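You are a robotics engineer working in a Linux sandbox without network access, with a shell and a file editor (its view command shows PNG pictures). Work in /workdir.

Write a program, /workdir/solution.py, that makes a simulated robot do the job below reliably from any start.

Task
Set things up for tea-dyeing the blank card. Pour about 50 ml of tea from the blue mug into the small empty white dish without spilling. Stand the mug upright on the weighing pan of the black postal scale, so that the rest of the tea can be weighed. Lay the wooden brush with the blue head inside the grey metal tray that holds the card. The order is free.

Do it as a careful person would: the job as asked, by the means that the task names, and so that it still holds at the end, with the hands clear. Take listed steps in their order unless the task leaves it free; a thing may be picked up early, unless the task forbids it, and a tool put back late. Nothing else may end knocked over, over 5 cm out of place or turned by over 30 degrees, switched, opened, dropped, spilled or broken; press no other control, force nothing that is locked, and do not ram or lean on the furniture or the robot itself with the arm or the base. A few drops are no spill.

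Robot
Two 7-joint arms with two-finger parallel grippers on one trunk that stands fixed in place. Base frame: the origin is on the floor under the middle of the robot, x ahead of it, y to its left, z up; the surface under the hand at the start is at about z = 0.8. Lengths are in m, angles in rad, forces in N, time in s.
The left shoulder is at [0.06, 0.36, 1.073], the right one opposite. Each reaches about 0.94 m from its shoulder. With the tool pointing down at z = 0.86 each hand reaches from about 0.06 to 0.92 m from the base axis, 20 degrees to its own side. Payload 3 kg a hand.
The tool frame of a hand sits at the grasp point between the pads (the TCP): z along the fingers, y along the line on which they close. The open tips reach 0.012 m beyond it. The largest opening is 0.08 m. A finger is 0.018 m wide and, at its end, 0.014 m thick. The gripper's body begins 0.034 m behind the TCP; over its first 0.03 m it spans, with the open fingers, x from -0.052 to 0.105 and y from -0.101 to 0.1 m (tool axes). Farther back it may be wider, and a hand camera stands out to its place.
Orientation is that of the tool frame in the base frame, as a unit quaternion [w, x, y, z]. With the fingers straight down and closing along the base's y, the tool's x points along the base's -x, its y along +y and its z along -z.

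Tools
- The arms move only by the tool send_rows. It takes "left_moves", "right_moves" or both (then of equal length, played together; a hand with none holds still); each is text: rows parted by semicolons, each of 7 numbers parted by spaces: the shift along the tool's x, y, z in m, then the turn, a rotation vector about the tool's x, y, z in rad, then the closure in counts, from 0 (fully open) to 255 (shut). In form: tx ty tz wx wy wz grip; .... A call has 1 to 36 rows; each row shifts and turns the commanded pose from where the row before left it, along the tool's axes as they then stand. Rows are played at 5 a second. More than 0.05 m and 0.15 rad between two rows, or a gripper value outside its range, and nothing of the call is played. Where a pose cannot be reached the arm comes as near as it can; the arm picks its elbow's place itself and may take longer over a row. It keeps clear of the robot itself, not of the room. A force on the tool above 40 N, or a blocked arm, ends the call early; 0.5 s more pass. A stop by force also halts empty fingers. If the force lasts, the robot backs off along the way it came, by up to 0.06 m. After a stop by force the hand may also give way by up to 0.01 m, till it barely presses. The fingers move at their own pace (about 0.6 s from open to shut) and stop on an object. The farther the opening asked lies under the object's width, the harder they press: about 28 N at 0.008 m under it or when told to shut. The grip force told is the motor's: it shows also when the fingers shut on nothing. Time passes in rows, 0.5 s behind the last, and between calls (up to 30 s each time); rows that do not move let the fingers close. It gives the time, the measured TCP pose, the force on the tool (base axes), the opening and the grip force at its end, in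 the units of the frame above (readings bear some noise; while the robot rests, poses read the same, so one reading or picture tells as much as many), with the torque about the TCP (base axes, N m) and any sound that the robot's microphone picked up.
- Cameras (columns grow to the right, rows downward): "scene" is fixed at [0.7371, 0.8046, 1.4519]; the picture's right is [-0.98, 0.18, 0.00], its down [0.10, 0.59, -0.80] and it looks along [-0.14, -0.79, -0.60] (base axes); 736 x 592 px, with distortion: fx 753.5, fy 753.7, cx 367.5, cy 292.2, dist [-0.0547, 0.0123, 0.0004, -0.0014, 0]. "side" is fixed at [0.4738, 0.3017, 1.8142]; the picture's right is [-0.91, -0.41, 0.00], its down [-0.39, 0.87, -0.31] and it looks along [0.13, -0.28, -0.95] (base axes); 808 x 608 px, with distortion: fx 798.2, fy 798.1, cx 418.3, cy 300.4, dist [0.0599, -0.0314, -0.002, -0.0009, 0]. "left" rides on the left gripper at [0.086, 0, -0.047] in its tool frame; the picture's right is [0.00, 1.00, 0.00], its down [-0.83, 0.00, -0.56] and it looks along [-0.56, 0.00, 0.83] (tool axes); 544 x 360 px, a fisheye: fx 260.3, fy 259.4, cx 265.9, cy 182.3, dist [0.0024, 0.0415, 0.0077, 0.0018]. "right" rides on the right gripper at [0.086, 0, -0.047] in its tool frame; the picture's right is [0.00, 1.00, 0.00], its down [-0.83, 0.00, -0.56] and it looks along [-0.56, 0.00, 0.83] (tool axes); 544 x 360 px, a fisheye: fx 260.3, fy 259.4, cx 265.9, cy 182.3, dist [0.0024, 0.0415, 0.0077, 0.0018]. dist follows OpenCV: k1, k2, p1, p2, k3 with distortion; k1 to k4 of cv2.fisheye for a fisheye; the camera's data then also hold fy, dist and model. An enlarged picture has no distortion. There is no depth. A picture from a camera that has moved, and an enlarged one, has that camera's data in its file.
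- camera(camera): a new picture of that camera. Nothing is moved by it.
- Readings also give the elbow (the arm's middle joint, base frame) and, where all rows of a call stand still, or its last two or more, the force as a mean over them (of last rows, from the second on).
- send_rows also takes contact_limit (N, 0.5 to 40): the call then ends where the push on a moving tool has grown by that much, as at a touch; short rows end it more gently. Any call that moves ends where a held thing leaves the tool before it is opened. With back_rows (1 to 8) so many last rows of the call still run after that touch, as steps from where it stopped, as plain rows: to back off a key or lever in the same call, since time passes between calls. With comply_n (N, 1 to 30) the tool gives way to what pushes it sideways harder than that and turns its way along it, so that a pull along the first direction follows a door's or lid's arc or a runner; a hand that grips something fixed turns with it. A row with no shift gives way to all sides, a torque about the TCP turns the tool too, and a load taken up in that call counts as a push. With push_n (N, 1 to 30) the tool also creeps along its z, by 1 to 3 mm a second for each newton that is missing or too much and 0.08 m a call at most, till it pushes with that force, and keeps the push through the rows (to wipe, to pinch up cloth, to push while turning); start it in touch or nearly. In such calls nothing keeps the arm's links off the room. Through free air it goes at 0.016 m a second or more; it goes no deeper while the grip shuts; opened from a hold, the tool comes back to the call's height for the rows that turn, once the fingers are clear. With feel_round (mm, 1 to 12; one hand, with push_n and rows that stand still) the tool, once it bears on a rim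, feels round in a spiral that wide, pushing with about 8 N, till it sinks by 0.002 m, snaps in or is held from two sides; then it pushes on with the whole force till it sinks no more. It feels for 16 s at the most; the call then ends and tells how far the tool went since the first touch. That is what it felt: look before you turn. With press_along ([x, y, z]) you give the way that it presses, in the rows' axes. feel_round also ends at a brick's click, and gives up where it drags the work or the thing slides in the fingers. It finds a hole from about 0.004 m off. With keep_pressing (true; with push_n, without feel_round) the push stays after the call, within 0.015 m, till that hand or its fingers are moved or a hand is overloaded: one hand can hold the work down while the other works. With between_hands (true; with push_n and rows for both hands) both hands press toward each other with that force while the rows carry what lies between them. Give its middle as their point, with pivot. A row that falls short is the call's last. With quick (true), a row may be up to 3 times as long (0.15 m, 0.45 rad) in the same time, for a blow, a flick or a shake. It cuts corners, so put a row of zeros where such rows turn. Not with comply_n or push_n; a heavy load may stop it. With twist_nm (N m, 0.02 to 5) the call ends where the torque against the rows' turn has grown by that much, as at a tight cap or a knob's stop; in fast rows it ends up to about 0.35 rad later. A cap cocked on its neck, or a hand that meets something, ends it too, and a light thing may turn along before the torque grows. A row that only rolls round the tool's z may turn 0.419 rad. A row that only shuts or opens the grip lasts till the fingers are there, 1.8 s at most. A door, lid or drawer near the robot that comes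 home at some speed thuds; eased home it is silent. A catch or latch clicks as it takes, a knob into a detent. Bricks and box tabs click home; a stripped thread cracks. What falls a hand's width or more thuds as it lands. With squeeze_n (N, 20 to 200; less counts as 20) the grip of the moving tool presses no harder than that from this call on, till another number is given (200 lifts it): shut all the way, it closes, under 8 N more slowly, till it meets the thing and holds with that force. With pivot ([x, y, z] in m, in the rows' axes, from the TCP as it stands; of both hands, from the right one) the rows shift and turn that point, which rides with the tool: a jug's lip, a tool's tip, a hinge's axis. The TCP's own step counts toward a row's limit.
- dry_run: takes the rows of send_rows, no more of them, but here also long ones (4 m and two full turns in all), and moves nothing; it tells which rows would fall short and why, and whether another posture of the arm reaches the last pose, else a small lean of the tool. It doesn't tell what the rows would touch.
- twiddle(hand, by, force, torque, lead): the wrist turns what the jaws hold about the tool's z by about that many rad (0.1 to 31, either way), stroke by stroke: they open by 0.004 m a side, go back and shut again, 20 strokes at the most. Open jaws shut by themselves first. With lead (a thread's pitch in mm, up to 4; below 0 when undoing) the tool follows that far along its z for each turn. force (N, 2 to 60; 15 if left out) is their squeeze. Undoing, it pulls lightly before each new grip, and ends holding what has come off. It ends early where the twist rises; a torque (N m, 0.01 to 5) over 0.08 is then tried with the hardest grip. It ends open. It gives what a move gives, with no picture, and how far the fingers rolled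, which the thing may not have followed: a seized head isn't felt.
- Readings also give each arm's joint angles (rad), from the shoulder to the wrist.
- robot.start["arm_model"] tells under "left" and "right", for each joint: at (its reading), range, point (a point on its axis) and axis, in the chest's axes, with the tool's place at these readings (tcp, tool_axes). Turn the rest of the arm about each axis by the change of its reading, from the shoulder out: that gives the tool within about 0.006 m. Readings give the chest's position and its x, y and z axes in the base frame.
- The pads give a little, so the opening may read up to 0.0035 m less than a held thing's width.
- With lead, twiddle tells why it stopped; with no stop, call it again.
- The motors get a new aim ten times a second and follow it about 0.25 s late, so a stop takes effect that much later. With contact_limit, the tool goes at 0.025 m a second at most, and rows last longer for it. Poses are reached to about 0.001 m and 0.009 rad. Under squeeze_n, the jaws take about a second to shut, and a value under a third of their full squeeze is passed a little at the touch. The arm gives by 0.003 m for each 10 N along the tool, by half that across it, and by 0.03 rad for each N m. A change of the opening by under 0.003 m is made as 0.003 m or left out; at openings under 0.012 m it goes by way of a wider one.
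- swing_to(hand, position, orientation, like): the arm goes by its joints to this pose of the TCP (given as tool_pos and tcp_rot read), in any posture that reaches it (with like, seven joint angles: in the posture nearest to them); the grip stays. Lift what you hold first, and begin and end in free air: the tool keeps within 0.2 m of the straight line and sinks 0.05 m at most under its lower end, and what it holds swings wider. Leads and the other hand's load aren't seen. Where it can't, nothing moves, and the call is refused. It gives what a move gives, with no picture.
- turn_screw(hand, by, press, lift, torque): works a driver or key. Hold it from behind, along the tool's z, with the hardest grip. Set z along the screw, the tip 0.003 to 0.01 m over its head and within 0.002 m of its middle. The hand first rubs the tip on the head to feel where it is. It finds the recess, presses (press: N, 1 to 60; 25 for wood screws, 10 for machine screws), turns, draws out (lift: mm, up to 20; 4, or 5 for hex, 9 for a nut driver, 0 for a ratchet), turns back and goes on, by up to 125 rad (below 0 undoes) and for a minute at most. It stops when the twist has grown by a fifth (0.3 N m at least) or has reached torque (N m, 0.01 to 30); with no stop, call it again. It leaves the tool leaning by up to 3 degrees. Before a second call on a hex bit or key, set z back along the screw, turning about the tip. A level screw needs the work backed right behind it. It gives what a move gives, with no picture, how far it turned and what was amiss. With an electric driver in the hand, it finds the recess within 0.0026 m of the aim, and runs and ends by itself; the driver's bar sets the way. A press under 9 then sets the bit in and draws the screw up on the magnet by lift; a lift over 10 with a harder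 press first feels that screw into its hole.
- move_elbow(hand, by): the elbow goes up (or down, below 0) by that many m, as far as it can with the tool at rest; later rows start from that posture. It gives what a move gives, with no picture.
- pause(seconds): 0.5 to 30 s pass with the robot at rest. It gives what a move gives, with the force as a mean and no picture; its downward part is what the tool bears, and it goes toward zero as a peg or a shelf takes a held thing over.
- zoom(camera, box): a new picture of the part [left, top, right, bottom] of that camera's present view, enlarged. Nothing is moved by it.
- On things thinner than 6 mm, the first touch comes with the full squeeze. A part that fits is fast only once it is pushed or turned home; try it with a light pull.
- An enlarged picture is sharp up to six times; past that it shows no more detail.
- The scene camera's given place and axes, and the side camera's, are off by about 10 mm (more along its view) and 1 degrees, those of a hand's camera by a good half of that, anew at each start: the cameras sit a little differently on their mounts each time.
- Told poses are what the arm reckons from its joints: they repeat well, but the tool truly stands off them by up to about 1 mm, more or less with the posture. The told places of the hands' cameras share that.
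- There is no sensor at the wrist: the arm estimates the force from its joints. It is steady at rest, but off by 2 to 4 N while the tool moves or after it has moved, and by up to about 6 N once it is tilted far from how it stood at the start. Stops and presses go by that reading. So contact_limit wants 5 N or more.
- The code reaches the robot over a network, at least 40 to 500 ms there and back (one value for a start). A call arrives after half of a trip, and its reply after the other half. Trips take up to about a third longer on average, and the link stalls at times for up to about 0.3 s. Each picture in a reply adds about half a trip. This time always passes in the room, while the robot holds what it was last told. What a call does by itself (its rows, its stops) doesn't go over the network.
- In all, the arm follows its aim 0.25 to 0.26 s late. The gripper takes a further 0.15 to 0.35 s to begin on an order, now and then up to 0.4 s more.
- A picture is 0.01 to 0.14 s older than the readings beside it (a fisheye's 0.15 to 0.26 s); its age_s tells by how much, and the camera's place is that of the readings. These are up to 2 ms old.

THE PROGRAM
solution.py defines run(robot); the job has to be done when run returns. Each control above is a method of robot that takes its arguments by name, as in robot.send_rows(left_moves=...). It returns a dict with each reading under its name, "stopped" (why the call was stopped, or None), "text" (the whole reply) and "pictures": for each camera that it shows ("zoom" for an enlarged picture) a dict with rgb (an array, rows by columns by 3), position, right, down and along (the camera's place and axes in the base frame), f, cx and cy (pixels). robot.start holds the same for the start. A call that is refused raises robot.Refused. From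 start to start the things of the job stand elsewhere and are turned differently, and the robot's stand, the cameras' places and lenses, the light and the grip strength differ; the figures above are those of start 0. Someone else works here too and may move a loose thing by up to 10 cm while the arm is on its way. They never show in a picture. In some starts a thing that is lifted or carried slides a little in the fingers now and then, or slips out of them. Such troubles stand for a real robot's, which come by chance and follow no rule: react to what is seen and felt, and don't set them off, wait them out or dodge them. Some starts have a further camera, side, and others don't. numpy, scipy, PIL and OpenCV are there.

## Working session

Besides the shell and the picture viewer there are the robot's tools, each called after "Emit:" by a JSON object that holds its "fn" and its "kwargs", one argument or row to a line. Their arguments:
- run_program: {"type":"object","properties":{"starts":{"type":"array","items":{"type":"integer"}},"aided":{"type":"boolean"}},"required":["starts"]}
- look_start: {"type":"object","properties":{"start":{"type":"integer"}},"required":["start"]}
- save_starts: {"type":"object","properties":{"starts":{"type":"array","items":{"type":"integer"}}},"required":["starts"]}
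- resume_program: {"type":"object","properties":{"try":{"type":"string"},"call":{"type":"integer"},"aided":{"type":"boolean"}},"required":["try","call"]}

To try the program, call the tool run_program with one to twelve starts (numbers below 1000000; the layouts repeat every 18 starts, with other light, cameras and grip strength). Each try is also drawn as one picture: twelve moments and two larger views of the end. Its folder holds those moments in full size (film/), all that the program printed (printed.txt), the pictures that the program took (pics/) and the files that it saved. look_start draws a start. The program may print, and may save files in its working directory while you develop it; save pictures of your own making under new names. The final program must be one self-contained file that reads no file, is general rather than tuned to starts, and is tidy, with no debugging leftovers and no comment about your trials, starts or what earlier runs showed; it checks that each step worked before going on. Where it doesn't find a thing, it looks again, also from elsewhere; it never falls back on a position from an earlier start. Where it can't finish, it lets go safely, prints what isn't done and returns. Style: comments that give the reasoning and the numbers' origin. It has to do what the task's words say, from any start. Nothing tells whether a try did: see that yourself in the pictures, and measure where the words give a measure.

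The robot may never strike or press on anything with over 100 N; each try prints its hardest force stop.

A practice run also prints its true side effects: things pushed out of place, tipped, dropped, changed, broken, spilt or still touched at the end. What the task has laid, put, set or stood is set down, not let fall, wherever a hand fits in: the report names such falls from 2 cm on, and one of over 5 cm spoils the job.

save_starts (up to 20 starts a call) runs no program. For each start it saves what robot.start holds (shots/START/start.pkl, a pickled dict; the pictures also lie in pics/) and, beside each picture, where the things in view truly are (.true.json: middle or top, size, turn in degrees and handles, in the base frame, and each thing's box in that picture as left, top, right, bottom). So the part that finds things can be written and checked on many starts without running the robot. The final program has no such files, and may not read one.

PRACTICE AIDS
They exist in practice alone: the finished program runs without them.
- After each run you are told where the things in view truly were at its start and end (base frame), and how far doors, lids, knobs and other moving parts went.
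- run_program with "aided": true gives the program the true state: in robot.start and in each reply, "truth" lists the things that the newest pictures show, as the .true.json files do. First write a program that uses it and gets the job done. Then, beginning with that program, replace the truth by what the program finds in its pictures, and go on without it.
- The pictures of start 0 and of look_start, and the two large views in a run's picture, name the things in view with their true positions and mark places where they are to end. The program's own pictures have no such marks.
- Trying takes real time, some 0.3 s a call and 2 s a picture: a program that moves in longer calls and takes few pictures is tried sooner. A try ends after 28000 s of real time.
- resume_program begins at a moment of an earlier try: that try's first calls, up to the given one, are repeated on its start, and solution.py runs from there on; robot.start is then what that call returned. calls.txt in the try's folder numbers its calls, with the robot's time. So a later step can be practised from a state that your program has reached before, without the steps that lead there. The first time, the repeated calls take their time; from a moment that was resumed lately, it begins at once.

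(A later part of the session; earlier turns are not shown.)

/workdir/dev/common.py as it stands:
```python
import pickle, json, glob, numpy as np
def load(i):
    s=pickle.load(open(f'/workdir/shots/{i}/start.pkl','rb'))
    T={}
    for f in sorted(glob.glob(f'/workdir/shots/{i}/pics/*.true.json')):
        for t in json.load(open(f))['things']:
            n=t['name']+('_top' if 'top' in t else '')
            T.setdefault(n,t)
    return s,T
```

View /workdir/dev/scene0.png

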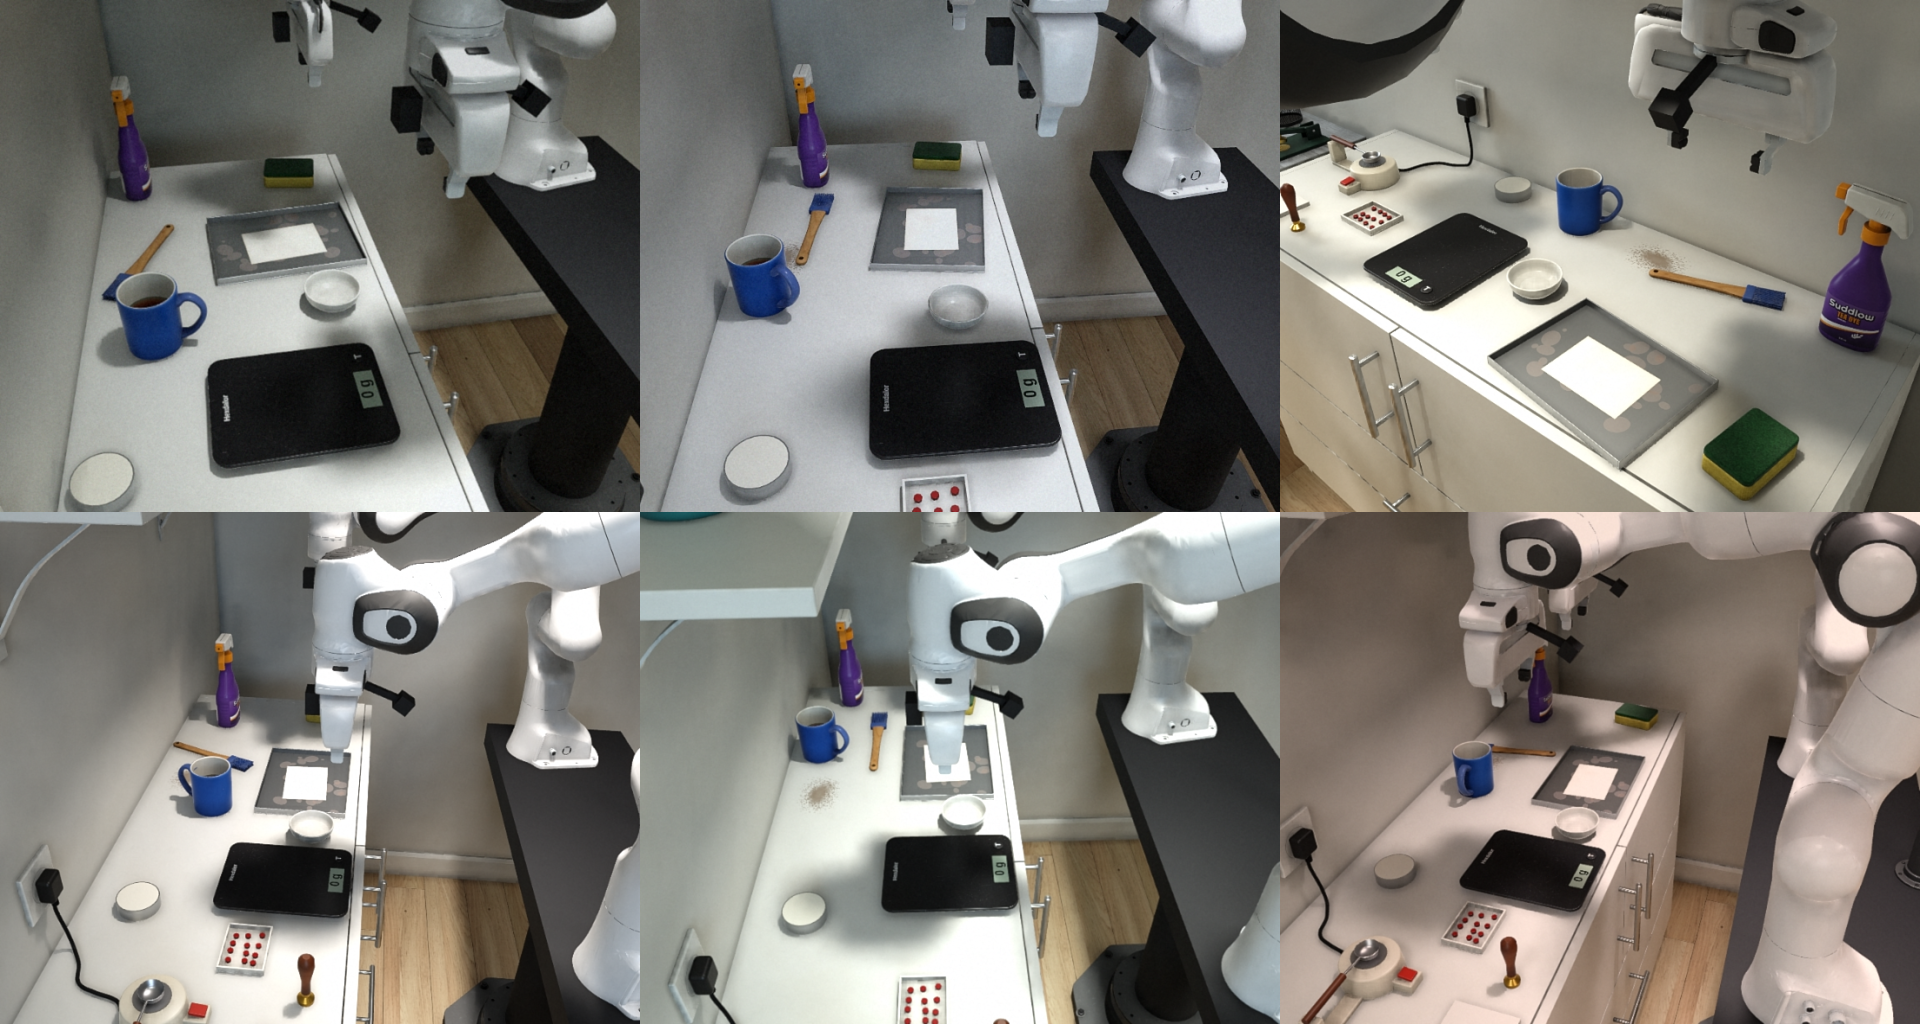

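View /workdir/dev/scene1.png

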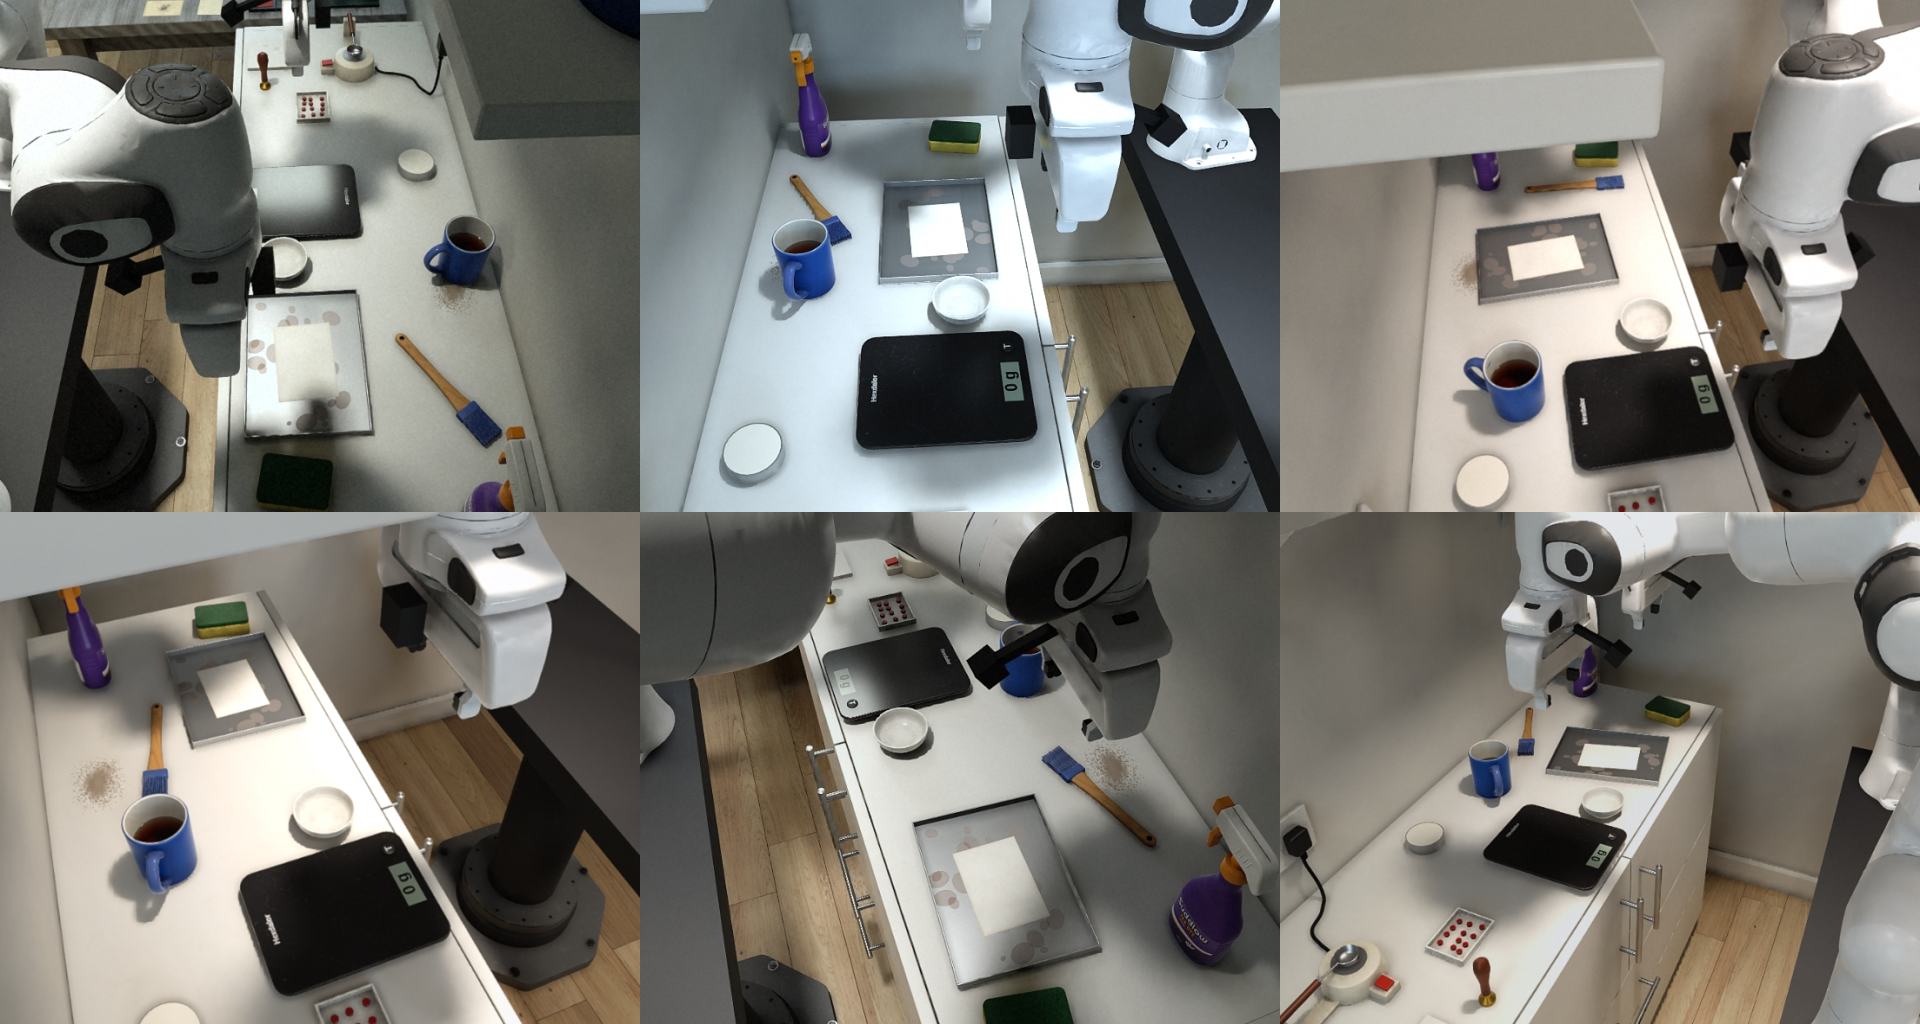

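View /workdir/dev/scene2.png

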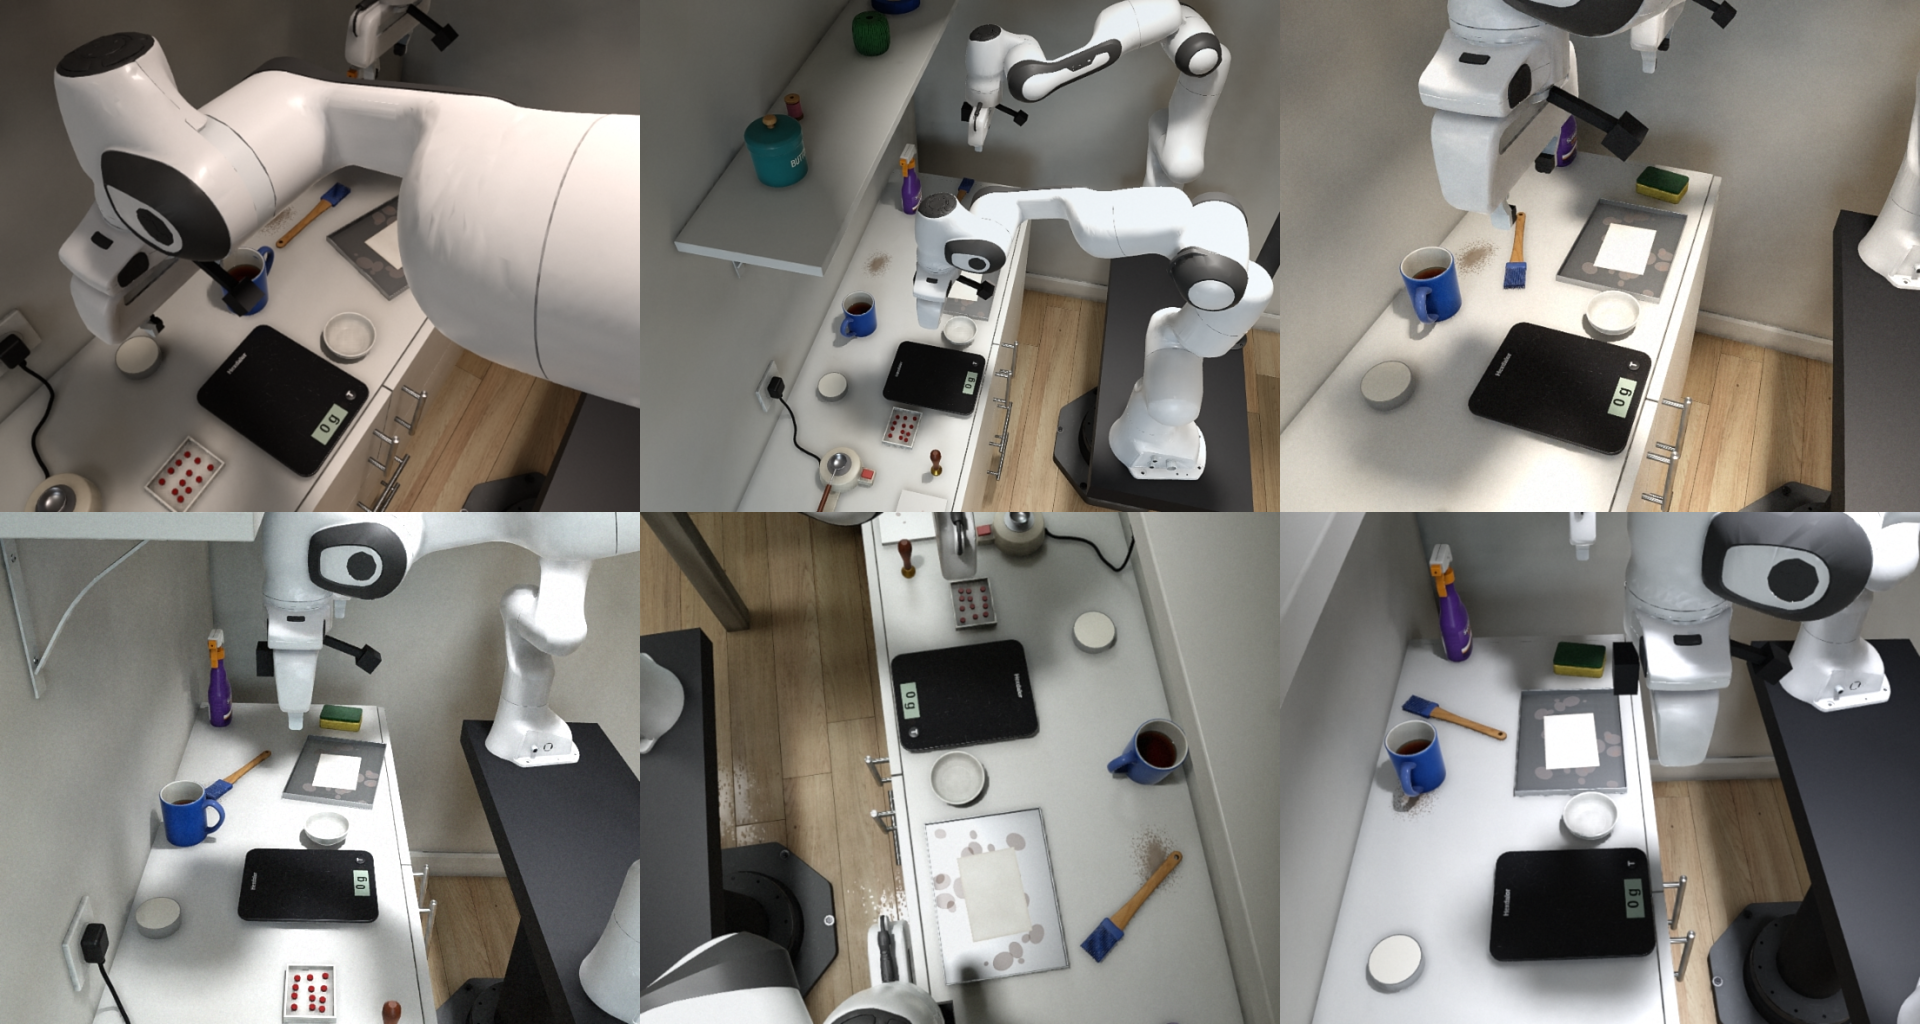

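```bash
cd /workdir/dev; python3 -c "
from common import *
import cv2
ims=[]
for i in [2,3,6,8,13,16]:
    s=load(i)[0]
    ims.append(np.hstack([s['pictures']['right']['rgb'],s['pictures']['left']['rgb']]))
m=np.hstack([np.vstack(ims[:3]),np.vstack(ims[3:])])
cv2.imwrite('hand.png',cv2.resize(m,None,fx=.9,fy=.9,interpolation=cv2.INTER_AREA)[...,::-1])
for i in range(18):
    s=load(i)[0]
    p=s['pictures']
    print(i,p['side']['position'],p['left']['f'],p['left']['dist'],p['right']['f'],p['left']['rgb'].shape, p['left']['cx'],p['left']['cy'])
"
```

```text
0 [0.4738 0.3017 1.8142] 260.3 [0.0024 0.0415 0.0077 0.0018] 260.3 (360, 544, 3) 265.9 182.3
1 [ 0.4492 -0.0638  1.8048] 260.3 [0.0024 0.0415 0.0077 0.0018] 260.3 (360, 544, 3) 265.9 182.3
2 [0.4064 0.0193 1.8228] 260.3 [0.0024 0.0415 0.0077 0.0018] 260.3 (360, 544, 3) 265.9 182.3
3 [ 0.5671 -0.0024  1.8513] 260.3 [0.0024 0.0415 0.0077 0.0018] 260.3 (360, 544, 3) 265.9 182.3
4 [ 0.3309 -0.1005  1.7533] 260.3 [0.0024 0.0415 0.0077 0.0018] 260.3 (360, 544, 3) 265.9 182.3
5 [0.1847 0.0742 1.7754] 260.3 [0.0024 0.0415 0.0077 0.0018] 260.3 (360, 544, 3) 265.9 182.3
6 [0.4232 0.0856 1.819 ] 260.3 [0.0024 0.0415 0.0077 0.0018] 260.3 (360, 544, 3) 265.9 182.3
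7 [0.4958 0.0876 1.8533] 260.3 [0.0024 0.0415 0.0077 0.0018] 260.3 (360, 544, 3) 265.9 182.3
8 [0.496  0.0539 1.8111] 260.3 [0.0024 0.0415 0.0077 0.0018] 260.3 (360, 544, 3) 265.9 182.3
9 [0.4918 0.0759 1.815 ] 260.3 [0.0024 0.0415 0.0077 0.0018] 260.3 (360, 544, 3) 265.9 182.3
10 [0.4887 0.1016 1.8088] 260.3 [0.0024 0.0415 0.0077 0.0018] 260.3 (360, 544, 3) 265.9 182.3
11 [ 0.4837 -0.117   1.8391] 260.3 [0.0024 0.0415 0.0077 0.0018] 260.3 (360, 544, 3) 265.9 182.3
12 [ 0.3947 -0.0532  1.8029] 260.3 [0.0024 0.0415 0.0077 0.0018] 260.3 (360, 544, 3) 265.9 182.3
13 [ 0.204  -0.2299  2.1571] 260.3 [0.0024 0.0415 0.0077 0.0018] 260.3 (360, 544, 3) 265.9 182.3
14 [ 0.4406 -0.0537  1.7547] 260.3 [0.0024 0.0415 0.0077 0.0018] 260.3 (360, 544, 3) 265.9 182.3
15 [ 0.417  -0.1064  1.7814] 260.3 [0.0024 0.0415 0.0077 0.0018] 260.3 (360, 544, 3) 265.9 182.3
16 [0.3377 0.3174 2.1309] 260.3 [0.0024 0.0415 0.0077 0.0018] 260.3 (360, 544, 3) 265.9 182.3
17 [ 0.4938 -0.0562  1.8457] 260.3 [0.0024 0.0415 0.0077 0.0018] 260.3 (360, 544, 3) 265.9 182.3
```

View /workdir/dev/hand.png

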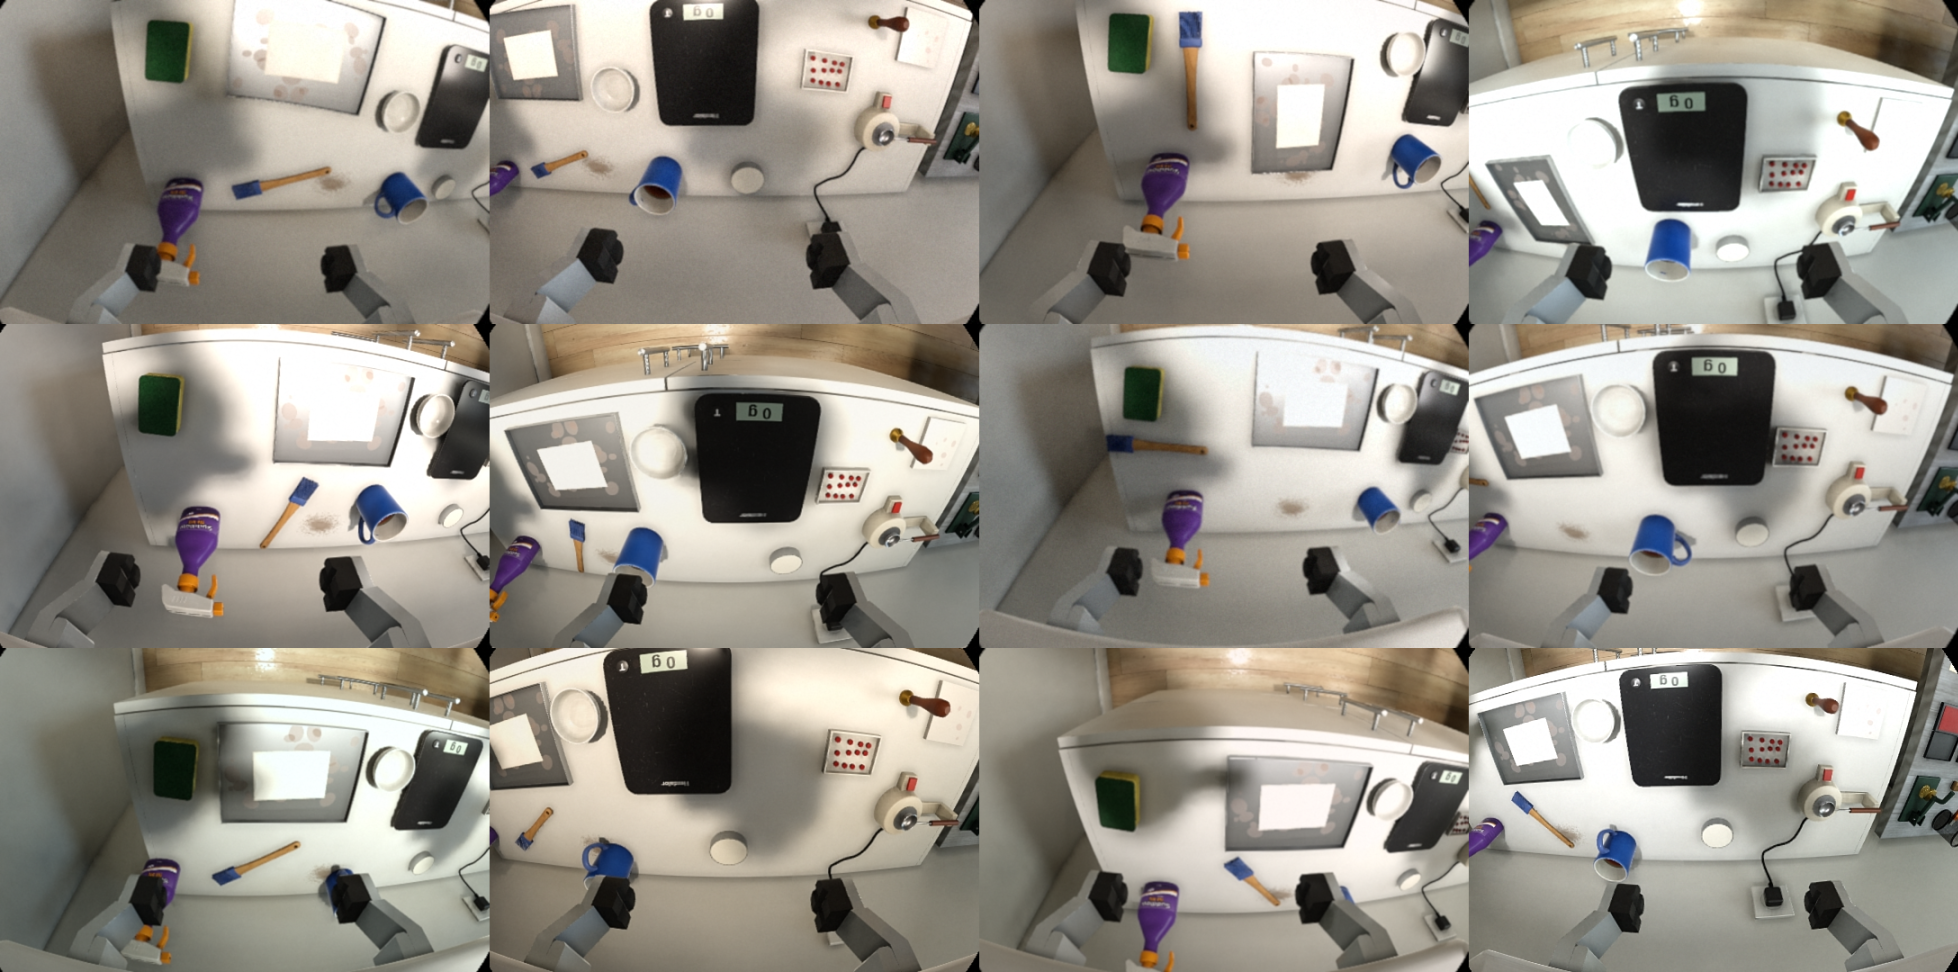

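```bash
cd /workdir/dev; cat >> common.py <<'E'
import cv2
def project(p,P):
    P=np.asarray(P,float); d=P-np.asarray(p['position'])
    x=d@np.asarray(p['right']); y=d@np.asarray(p['down']); z=d@np.asarray(p['along'])
    fy=p.get('fy',p['f']); k=p.get('dist')
    if p.get('model')=='fisheye':
        r=np.hypot(x,y)+1e-12; th=np.arctan2(r,z); t2=th*th
        td=th*(1+t2*(k[0]+t2*(k[1]+t2*(k[2]+t2*k[3]))))
        u=x/r*td; v=y/r*td
    else:
        z=np.maximum(z,1e-6); u=x/z; v=y/z
        if k is not None and p.get('model')=='radial':
            r2=u*u+v*v; g=1+r2*(k[0]+r2*(k[1]+r2*k[4]))
            u,v=u*g+2*k[2]*u*v+k[3]*(r2+2*u*u), v*g+k[2]*(r2+2*v*v)+2*k[3]*u*v
    return np.stack([p['f']*u+p['cx'],fy*v+p['cy']],-1)
def topview(p,z=0.8,x0=0.35,x1=1.0,y0=-0.55,y1=0.65,res=0.002):
    xs=np.arange(x1,x0,-res); ys=np.arange(y1,y0,-res)
    X,Y=np.meshgrid(xs,ys,indexing='ij')
    uv=project(p,np.stack([X,Y,np.full_like(X,z)],-1)).astype(np.float32)
    return cv2.remap(p['rgb'],uv[...,0],uv[...,1],cv2.INTER_LINEAR)
E
python3 -c "
from common import *
rows=[]
for i in [0,5,16]:
    s=load(i)[0]
    r=[]
    for c in ['left','right','side']:
        im=topview(s['pictures'][c]).copy()
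        for x in np.arange(0.4,1.0,0.1):
            k=int(round((1-x)/0.002)); cv2.line(im,(0,k),(600,k),(255,0,0),1); cv2.putText(im,'%.1f'%x,(0,k),0,0.4,(255,0,0))
        for y in np.arange(-0.5,0.65,0.1):
            k=int(round((.65-y)/0.002)); cv2.line(im,(k,0),(k,10),(255,0,0),1); cv2.putText(im,'%.1f'%y,(k,20),0,0.4,(255,0,0))
        r.append(im)
    rows.append(np.hstack(r))
cv2.imwrite('top.png',np.vstack(rows)[...,::-1])
"
```

```text
(no output)
```

View /workdir/dev/top.png

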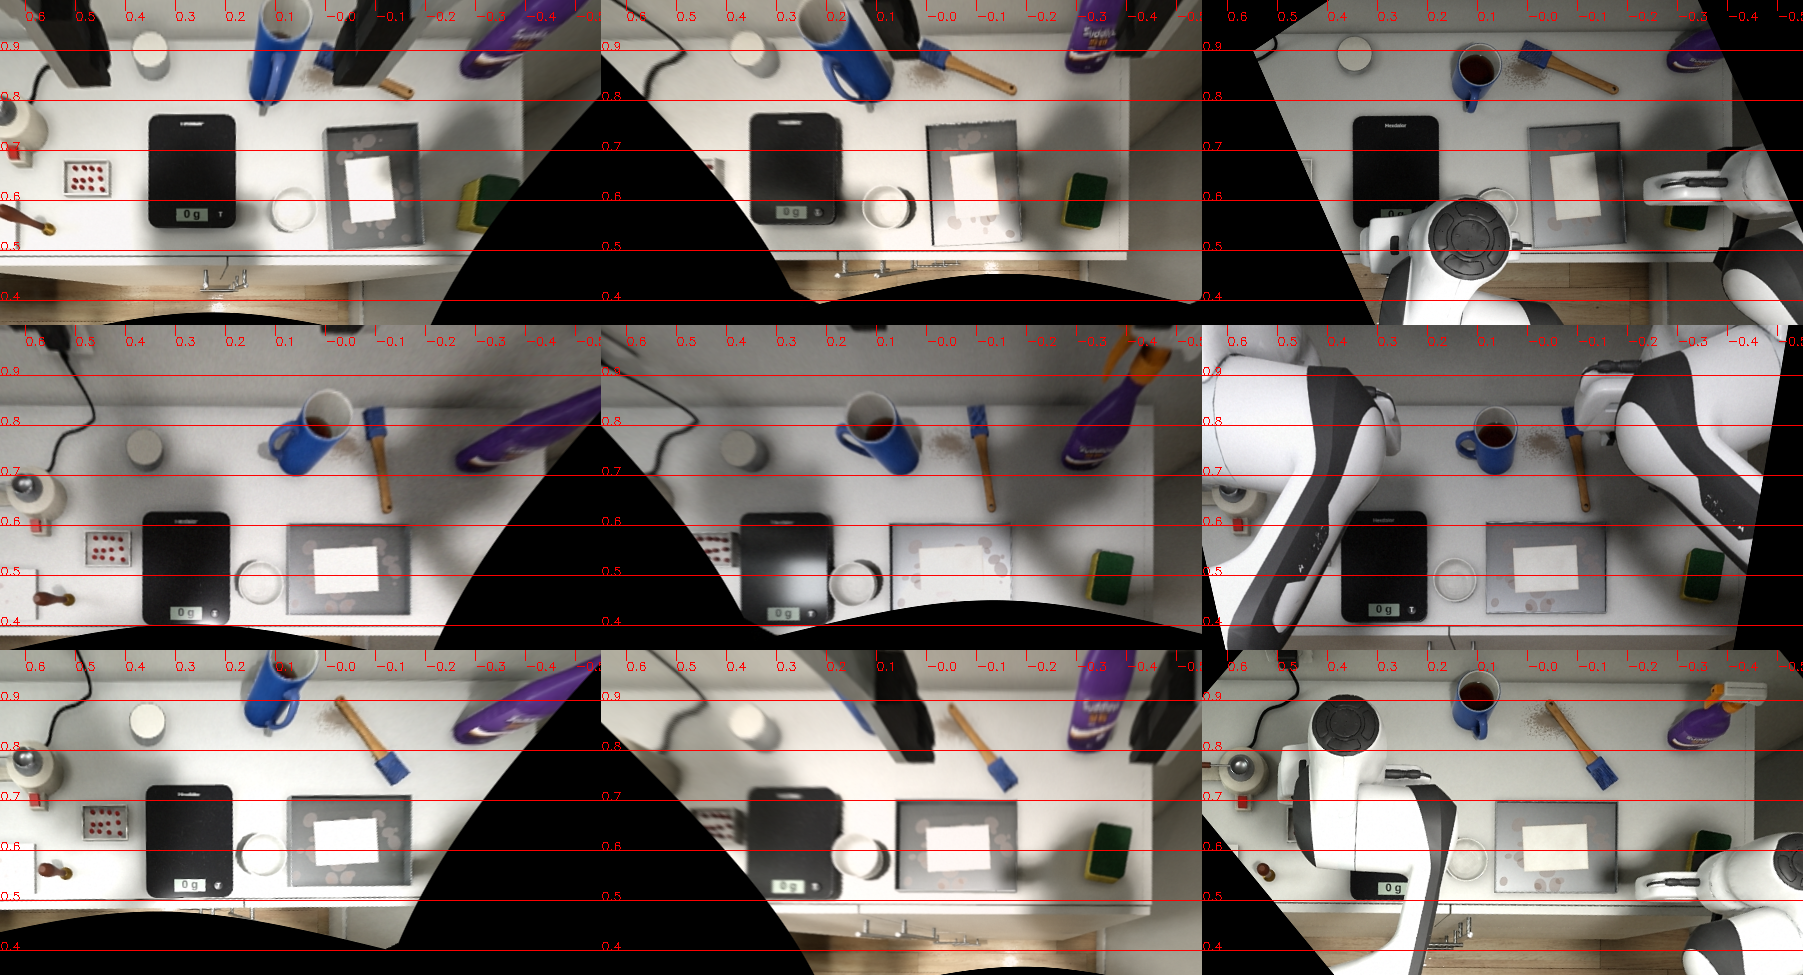

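```bash
cd /workdir/dev; cat > base0.py <<'E'
import numpy as np, cv2, pickle, time
from scipy.spatial.transform import Rotation as Rot
def Rz(a): return Rot.from_rotvec([0,0,a]).as_matrix()
def Rv(v): return Rot.from_rotvec(v).as_matrix()
DOWN=np.diag([-1.,1,-1])
def tool(yaw=0,pitch=0):
    return Rz(yaw)@Rv([0,-pitch,0])@DOWN
class Bot:
    def __init__(s,robot):
        s.r=robot; s.last=robot.start; s.grip={'left':0,'right':0}; s.n=0
        s.truth={}
        s.note(robot.start)
    def note(s,rep):
        if 'left_tool_pos' in rep: s.last=rep
        for t in rep.get('truth',[]) or []:
            s.truth[t['name']+('_top' if 'top' in t else '')]=t
        return rep
    def pose(s,h):
        q=s.last[h+'_tcp_rot']
        return np.array(s.last[h+'_tool_pos']),Rot.from_quat([q[1],q[2],q[3],q[0]]).as_matrix()
    def rows(s,h,poses,grip=None):
        p,R=s.pose(h); out=[]
        g=s.grip[h] if grip is None else grip
        for p2,R2 in poses:
            t=R.T@(p2-p); w=Rot.from_matrix(R.T@R2).as_rotvec()
            out.append(' '.join('%.5f'%v for v in [*t,*w])+' %d'%g); p,R=p2,R2
        return out
    def line(s,h,p2,R2,step=0.04,turn=0.12):
        p,R=s.pose(h); w=Rot.from_matrix(R.T@R2).as_rotvec(); p2=np.array(p2,float)
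        n=int(max(np.linalg.norm(p2-p)/step,np.linalg.norm(w)/turn))+1
        return [(p+(p2-p)*k/n,R@Rv(w*k/n)) for k in range(1,n+1)]
    def play(s,h,poses,grip=None,**kw):
        if grip is not None: s.grip[h]=grip
        rows=s.rows(h,poses)
        for i in range(0,len(rows),36):
            rep=s.note(s.r.send_rows(**{h+'_moves':'; '.join(rows[i:i+36])},**kw))
            if rep['stopped']: print('STOPPED',rep['stopped']); break
        return rep
    def move(s,h,p2,R2,step=0.04,turn=0.12,grip=None,**kw):
        rep=s.play(h,s.line(h,p2,R2,step,turn),grip,**kw)
        p,R=s.pose(h)
        print('move',h,np.round(p2,4),'err',np.round(p-p2,4),np.round(Rot.from_matrix(R@R2.T).as_rotvec(),4),'t',rep['t'],'F',rep[h+'_wrist_force'],'M',rep[h+'_moment'],'w',rep[h+'_grip_width'],rep[h+'_grip_force'])
        return rep
    def setgrip(s,h,g,n=1):
        s.grip[h]=g
        rep=s.note(s.r.send_rows(**{h+'_moves':'; '.join(['0 0 0 0 0 0 %d'%g]*n)}))
        print('grip',rep[h+'_grip_width'],rep[h+'_grip_force'],rep[h+'_wrist_force'],rep[h+'_moment'])
        return rep
    def save(s,name,rep):
        s.n+=1
        pickle.dump(rep,open('%02d_%s.pkl'%(s.n,name),'wb'))
def project(p,P):
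    P=np.asarray(P,float); d=P-np.asarray(p['position'])
    x=d@np.asarray(p['right']); y=d@np.asarray(p['down']); z=d@np.asarray(p['along'])
    fy=p.get('fy',p['f']); k=p.get('dist')
    if p.get('model')=='fisheye':
        r=np.hypot(x,y)+1e-12; th=np.arctan2(r,z); t2=th*th
        td=th*(1+t2*(k[0]+t2*(k[1]+t2*(k[2]+t2*k[3]))))
        u=x/r*td; v=y/r*td
    else:
        z=np.maximum(z,1e-6); u=x/z; v=y/z
        if k is not None and p.get('model')=='radial':
            r2=u*u+v*v; g=1+r2*(k[0]+r2*(k[1]+r2*k[4]))
            u,v=u*g+2*k[2]*u*v+k[3]*(r2+2*u*u), v*g+k[2]*(r2+2*v*v)+2*k[3]*u*v
    return np.stack([p['f']*u+p['cx'],fy*v+p['cy']],-1)
def zoom_at(b,cam,pic,P,half):
    uv=project(pic,P); r=half/np.linalg.norm(np.asarray(P)-pic['position'])*pic['f']
    H,W=pic['rgb'].shape[:2]
    box=[int(max(0,uv[0]-r)),int(max(0,uv[1]-r)),int(min(W,uv[0]+r)),int(min(H,uv[1]+r))]
    rep=b.r.zoom(camera=cam,box=box)
    print('zoom',cam,box,{k:(v if k!='rgb' else v.shape) for k,v in rep['pictures']['zoom'].items()})
    return rep
def mug_axis(t):
    a=np.radians(t['yaw']); return np.array(t['centre'][:2])-0.019*np.array([np.cos(a),np.sin(a)]),a
E
cat > e1.py <<'E'
def run(robot):
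    print([m for m in dir(robot) if not m.startswith('_')])
    b=Bot(robot)
    c,a=mug_axis(b.truth['mug'])
    sc=robot.start['pictures']['scene']
    b.save('z',zoom_at(b,'scene',sc,[*c,0.85],0.09))
    b.save('z',zoom_at(b,'scene',sc,b.truth['dye dish']['centre'],0.06))
    b.save('z',zoom_at(b,'scene',sc,b.truth['paste brush']['centre'],0.12))
    b.save('z',zoom_at(b,'scene',sc,np.array(b.last['left_tool_pos'])+[0,0,0.04],0.13))
    rep=b.move('left',[c[0]-0.03,c[1],1.0],tool(0,0.2))
    print(rep['text']); print(rep.keys(), rep['pictures'].keys())
    rep=robot.camera(camera='left'); print(rep['text'],rep.keys()); b.save('c',rep)
    b.save('z',zoom_at(b,'left',rep['pictures']['left'],[*c,0.88],0.07))
    rep=robot.dry_run(left_moves='0 0 0.05 0 0 0 0; -0.3 0 0 0 0 0 0'); print(rep)
    d=b.truth['dye dish']['centre']
    rep=b.move('left',[d[0]+0.08,d[1]+0.03,0.95],tool(0,-0.3))
    rep=robot.camera(camera='left'); b.save('c',rep)
    b.save('z',zoom_at(b,'left',rep['pictures']['left'],d,0.06))
    b.save('z',zoom_at(b,'left',rep['pictures']['left'],[0.572,0.27,0.818],0.05))
    print(robot.pause(seconds=0.5)['text'])
E
cat base0.py e1.py > ../solution.py
```

```text
(no output)
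```

Emit:
{"fn": "run_program", "kwargs": {
  "starts": [0],
  "aided": true
}}

```text
start 0: the program ran to its end; ended at 11 s after 13 calls; force stops 0; side effects: none; picture: runs/002_start0/film.png
truly, at the start (base frame, m): mug middle [0.818, 0.122, 0.847], turned 172.0 degrees; dye dish middle [0.579, 0.077, 0.815], turned 157.0 degrees; postal scale pan top [0.676, 0.27, 0.818], turned -90.0 degrees; paste brush middle [0.86, -0.074, 0.806], turned 66.0 degrees; dyeing tray top [0.63, -0.087, 0.802], turned 3.0 degrees; dyeing tray middle [0.63, -0.087, 0.807], turned 3.0 degrees; blank dyeing card middle [0.63, -0.087, 0.802], turned 6.0 degrees; postal scale tare button middle [0.572, 0.215, 0.819], slid to -0.0 (shut 0.0, open 0.002); sponge middle [0.59, -0.3, 0.816]; postal scale middle [0.658, 0.27, 0.809], turned -90.0 degrees; spray bottle trigger middle [0.878, -0.269, 0.98], turned to -0.0 degrees (shut 0.0, open 20.0); spray bottle middle [0.878, -0.3, 0.912], turned -90.0 degrees; wax pellet middle [0.651, 0.454, 0.805], turned 29.0 degrees; wax pellet middle [0.632, 0.473, 0.805], turned -56.0 degrees; wax pellet middle [0.669, 0.456, 0.805], turned 97.0 degrees; wax pellet middle [0.649, 0.474, 0.805], turned 12.0 degrees
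truly, at the end (base frame, m): mug middle [0.818, 0.122, 0.847], turned 172.0 degrees; dye dish middle [0.579, 0.077, 0.815], turned 157.0 degrees; postal scale pan top [0.676, 0.27, 0.818], turned -90.0 degrees; paste brush middle [0.86, -0.074, 0.806], turned 66.0 degrees; dyeing tray top [0.63, -0.087, 0.802], turned 3.0 degrees; postal scale tare button middle [0.572, 0.215, 0.819], slid to -0.0 (shut 0.0, open 0.002); postal scale middle [0.658, 0.27, 0.809], turned -90.0 degrees; dyeing tray middle [0.63, -0.087, 0.807], turned 3.0 degrees; blank dyeing card middle [0.63, -0.087, 0.802], turned 6.0 degrees; sponge middle [0.59, -0.3, 0.816]; spray bottle trigger middle [0.878, -0.269, 0.98], turned to -0.0 degrees (shut 0.0, open 20.0); paste tin middle [0.888, 0.35, 0.811], turned -90.0 degrees; wax pellet middle [0.629, 0.451, 0.805], turned -39.0 degrees; wax pellet middle [0.651, 0.454, 0.805], turned 29.0 degrees; wax pellet middle [0.669, 0.456, 0.805], turned 97.0 degrees; wax pellet middle [0.671, 0.472, 0.805], turned 80.0 degrees
truly, parts that move: postal scale tare button slides from 0 (shut) to 2 (open) mm: -0 at the start, -0 to -0 on the way, -0 at the end; spray bottle trigger turns from 0 (shut) to 20 (open) degrees: -0 at the start, -0 to -0 on the way, -0 at the end
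 scale tare button', 'centre': [0.572, 0.215, 0.819], 'handles': [[0.572, 0.215, 0.821]], 'moves': 'slides', 'axis': [0.0, 0.0, -1.0], 'now': -0.0, 'shut_open': [0.0, 0.002]}, {'name': 'spray bottle trigger', 'centre': [0.878, -0.269, 0.98], 'handles': [[0.878, -0.262, 0.975]], 'moves': 'turns', 'axis': [-1.0, 0.0, 0.0], 'pivot': [0.878, -0.273, 1.003], 'now': -0.0, 'shut_open': [0.0, 20.0]}, {'name': 'spray bottle', 'centre': [0.878, -0.3, 0.912], 'size': [0.099, 0.052, 0.225], 'yaw': -90.0, 'tilt': 0, 'foot_top_z': [0.8, 1.025]}, {'name': 'wax pellet', 'centre': [0.669, 0.456, 0.805], 'size': [0.01, 0.01, 0.005], 'yaw': 97.0, 'tilt': 0, 'foot_top_z': [0.803, 0.808]}, {'name': 'wax warmer plug', 'centre': [0.928, 0.51, 0.93], 'size': [0.036, 0.04, 0.043], 'yaw': -90.0, 'tilt': 90, 'foot_top_z': [0.91, 0.95]}, {'name': 'wax pellet', 'centre': [0.651, 0.454, 0.805], 'size': [0.01, 0.01, 0.005], 'yaw': 29.0, 'tilt': 0, 'foot_top_z': [0.803, 0.808]}], 'pictures': {}}
move left [0.659 0.107 0.95 ] err [ 0.0007  0.0002 -0.0004] [-0.0003 -0.0049 -0.002 ] t 7.7 F [-0.6, -0.6, -0.7] M [0.16, 0.19, 0.1] w 0.08 0.2
zoom left [151, 14, 301, 165] {'position': array([0.5908, 0.1078, 1.02  ]), 'right': array([ 1.0e-04,  1.0e+00, -1.1e-03]), 'down': array([9.554e-01, 2.000e-04, 2.953e-01]), 'along': array([ 0.2953, -0.0011, -0.9554]), 'f': 739.3, 'cx': 415.8, 'cy': 593.6, 'age_s': 0.188, 'rgb': (544, 544, 3)}
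zoom left [398, 45, 499, 145] {'position': array([0.5908, 0.1078, 1.0199]), 'right': array([ 2.0e-04,  1.0e+00, -1.1e-03]), 'down': array([9.554e-01, 1.000e-04, 2.952e-01]), 'along': array([ 0.2952, -0.0011, -0.9554]), 'f': 722.5, 'cx': -403.3, 'cy': 608.7, 'age_s': 0.2, 'rgb': (544, 544, 3)}
t: 10.5
left_tool_pos: [0.6594, 0.1077, 0.9493]
left_tcp_rot: [-0.148, 0.001, 0.989, 0.0]
left_wrist_force: [-1.0, -0.8, 0.0]
left_mean force: [-0.97, -0.75, 0.04]
left_moment: [0.17, 0.01, 0.1]
left_grip_width: 0.08
left_grip_force: 0.0
left_joint angles: [0.19, 0.611, 0.227, 1.484, -0.017, 1.335, 0.401]
left_elbow: [0.299, 0.2951, 1.2859]
right_tool_pos: [0.5729, -0.156, 1.0808]
right_tcp_rot: [0.001, 0.001, 1.0, 0.0]
right_wrist_force: [-0.3, 0.0, -0.9]
right_mean force: [-0.23, -0.07, -0.81]
right_moment: [0.03, -0.01, -0.04]
right_grip_width: 0.08
right_grip_force: 0.0
right_joint angles: [0.309, 0.005, 0.07, 2.037, -0.002, 1.1, 0.38]
right_elbow: [0.1379, -0.329, 1.3886]
chest position: [0.0, 0.0001, 1.0731]
chest axes: [[1.0, 0.0, 0.0], [0.0, 1.0, 0.0], [0.0, 0.0, 1.0]]
```

```bash
cd /workdir/runs/002_start0; ls . pics film; cat calls.txt; cut -c1-420 printed.txt | head -60 | grep -v "^left_\|^right_\|^chest"
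```

```text
.:
01_z.pkl
02_z.pkl
03_z.pkl
04_z.pkl
05_c.pkl
06_z.pkl
07_c.pkl
08_z.pkl
09_z.pkl
calls.txt
film
film.png
pics
printed.txt
solution.py

film:
00_0s.png
01_0s.png
02_5s.png
03_5s.png
04_5s.png
05_5s.png
06_11s.png
07_11s.png
08_11s.png
09_11s.png
10_11s.png
11_11s.png

pics:
000_left.json
000_left.png
000_right.json
000_right.png
000_scene.json
000_scene.png
000_side.json
000_side.png
001_zoom.json
001_zoom.png
002_zoom.json
002_zoom.png
003_zoom.json
003_zoom.png
004_zoom.json
004_zoom.png
006_left.json
006_left.png
007_zoom.json
007_zoom.png
011_left.json
011_left.png
012_zoom.json
012_zoom.png
013_zoom.json
013_zoom.png
1 0.3 s zoom
2 0.8 s zoom
3 1.2 s zoom
4 1.8 s zoom
5 4.5 s send_rows
6 4.9 s camera
7 5.3 s zoom
8 5.8 s dry_run
9 7.7 s send_rows
10 8.1 s camera
11 8.5 s zoom
12 9.0 s zoom
13 10.5 s pause
['Refused', 'start']
zoom scene [108, 296, 255, 444] {'position': array([0.7371, 0.8046, 1.4519]), 'right': array([-0.9844,  0.1759,  0.    ]), 'down': array([ 0.1046,  0.5858, -0.8037]), 'along': array([-0.1413, -0.7912, -0.5951]), 'f': 2976.5, 'cx': 1106.2, 'cy': -15.1, 'age_s': 0.073, 'rgb': (589, 736, 3)}
zoom scene [342, 299, 434, 391] {'position': array([0.7371, 0.8046, 1.4519]), 'right': array([-0.9844,  0.1759,  0.    ]), 'down': array([ 0.1046,  0.5858, -0.8037]), 'along': array([-0.1413, -0.7912, -0.5951]), 'f': 4815.6, 'cx': 236.5, 'cy': -43.7, 'age_s': 0.072, 'rgb': (589, 736, 3)}
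zoom scene [90, 222, 254, 386] {'position': array([0.7371, 0.8046, 1.4519]), 'right': array([-0.9844,  0.1759,  0.    ]), 'down': array([ 0.1046,  0.5858, -0.8037]), 'along': array([-0.1413, -0.7912, -0.5951]), 'f': 2686.6, 'cx': 1068.4, 'cy': 252.1, 'age_s': 0.062, 'rgb': (589, 736, 3)}
zoom scene [376, 17, 658, 299] {'position': array([0.7371, 0.8046, 1.4519]), 'right': array([-0.9844,  0.1759,  0.    ]), 'down': array([ 0.1046,  0.5858, -0.8037]), 'along': array([-0.1413, -0.7912, -0.5951]), 'f': 1548.2, 'cx': 55.4, 'cy': 574.7, 'age_s': 0.061, 'rgb': (589, 736, 3)}
move left [0.8068 0.1194 1.    ] err [-0.0002 -0.0005  0.0002] [-0.0018  0.0036 -0.0022] t 4.5 F [-0.7, -0.5, 1.1] M [0.2, -0.08, 0.09] w 0.08 0.1
t: 4.5
left joints allow a turn about the tool's z of: [4.363, -1.745]
dict_keys(['stopped', 'text', 't', 'left_tool_pos', 'left_tcp_rot', 'left_wrist_force', 'left_moment', 'left_grip_width', 'left_grip_force', 'left_joint angles', 'left_elbow', 'right_tool_pos', 'right_tcp_rot', 'right_wrist_force', 'right_moment', 'right_grip_width', 'right_grip_force', 'right_joint angles', 'right_elbow', "left joints allow a turn about the tool's z of", 'chest position', 'chest axes', 'truth', 'pic
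taken dict_keys(['stopped', 'text', 'taken', 'truth', 'pictures'])
zoom left [172, 61, 360, 249] {'position': array([0.7132, 0.1194, 1.0295]), 'right': array([ 0.0011,  1.    , -0.0031]), 'down': array([0.7012, 0.0014, 0.713 ]), 'along': array([ 0.713 , -0.0029, -0.7012]), 'f': 668.2, 'cx': 271.5, 'cy': 356.1, 'age_s': 0.201, 'rgb': (544, 544, 3)}
{'stopped': None, 'text': 'left hand would fall short: row 2 (row 2: the arm is stretched; short by 0.25 m and 0.0 rad; no clear posture reaches the last pose from here)', 'left hand would fall short': 'row 2 (row 2: the arm is stretched; short by 0.25 m and 0.0 rad; no clear posture reaches the last pose from here)', 'truth': [{'name': 'mug', 'centre': [0.818, 0.122, 0.847], 'size': [0.116, 0.078, 0.095], 'yaw': 172
move left [0.659 0.107 0.95 ] err [ 0.0007  0.0002 -0.0004] [-0.0003 -0.0049 -0.002 ] t 7.7 F [-0.6, -0.6, -0.7] M [0.16, 0.19, 0.1] w 0.08 0.2
zoom left [151, 14, 301, 165] {'position': array([0.5908, 0.1078, 1.02  ]), 'right': array([ 1.0e-04,  1.0e+00, -1.1e-03]), 'down': array([9.554e-01, 2.000e-04, 2.953e-01]), 'along': array([ 0.2953, -0.0011, -0.9554]), 'f': 739.3, 'cx': 415.8, 'cy': 593.6, 'age_s': 0.188, 'rgb': (544, 544, 3)}
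zoom left [398, 45, 499, 145] {'position': array([0.5908, 0.1078, 1.0199]), 'right': array([ 2.0e-04,  1.0e+00, -1.1e-03]), 'down': array([9.554e-01, 1.000e-04, 2.952e-01]), 'along': array([ 0.2952, -0.0011, -0.9554]), 'f': 722.5, 'cx': -403.3, 'cy': 608.7, 'age_s': 0.2, 'rgb': (544, 544, 3)}
t: 10.5
```

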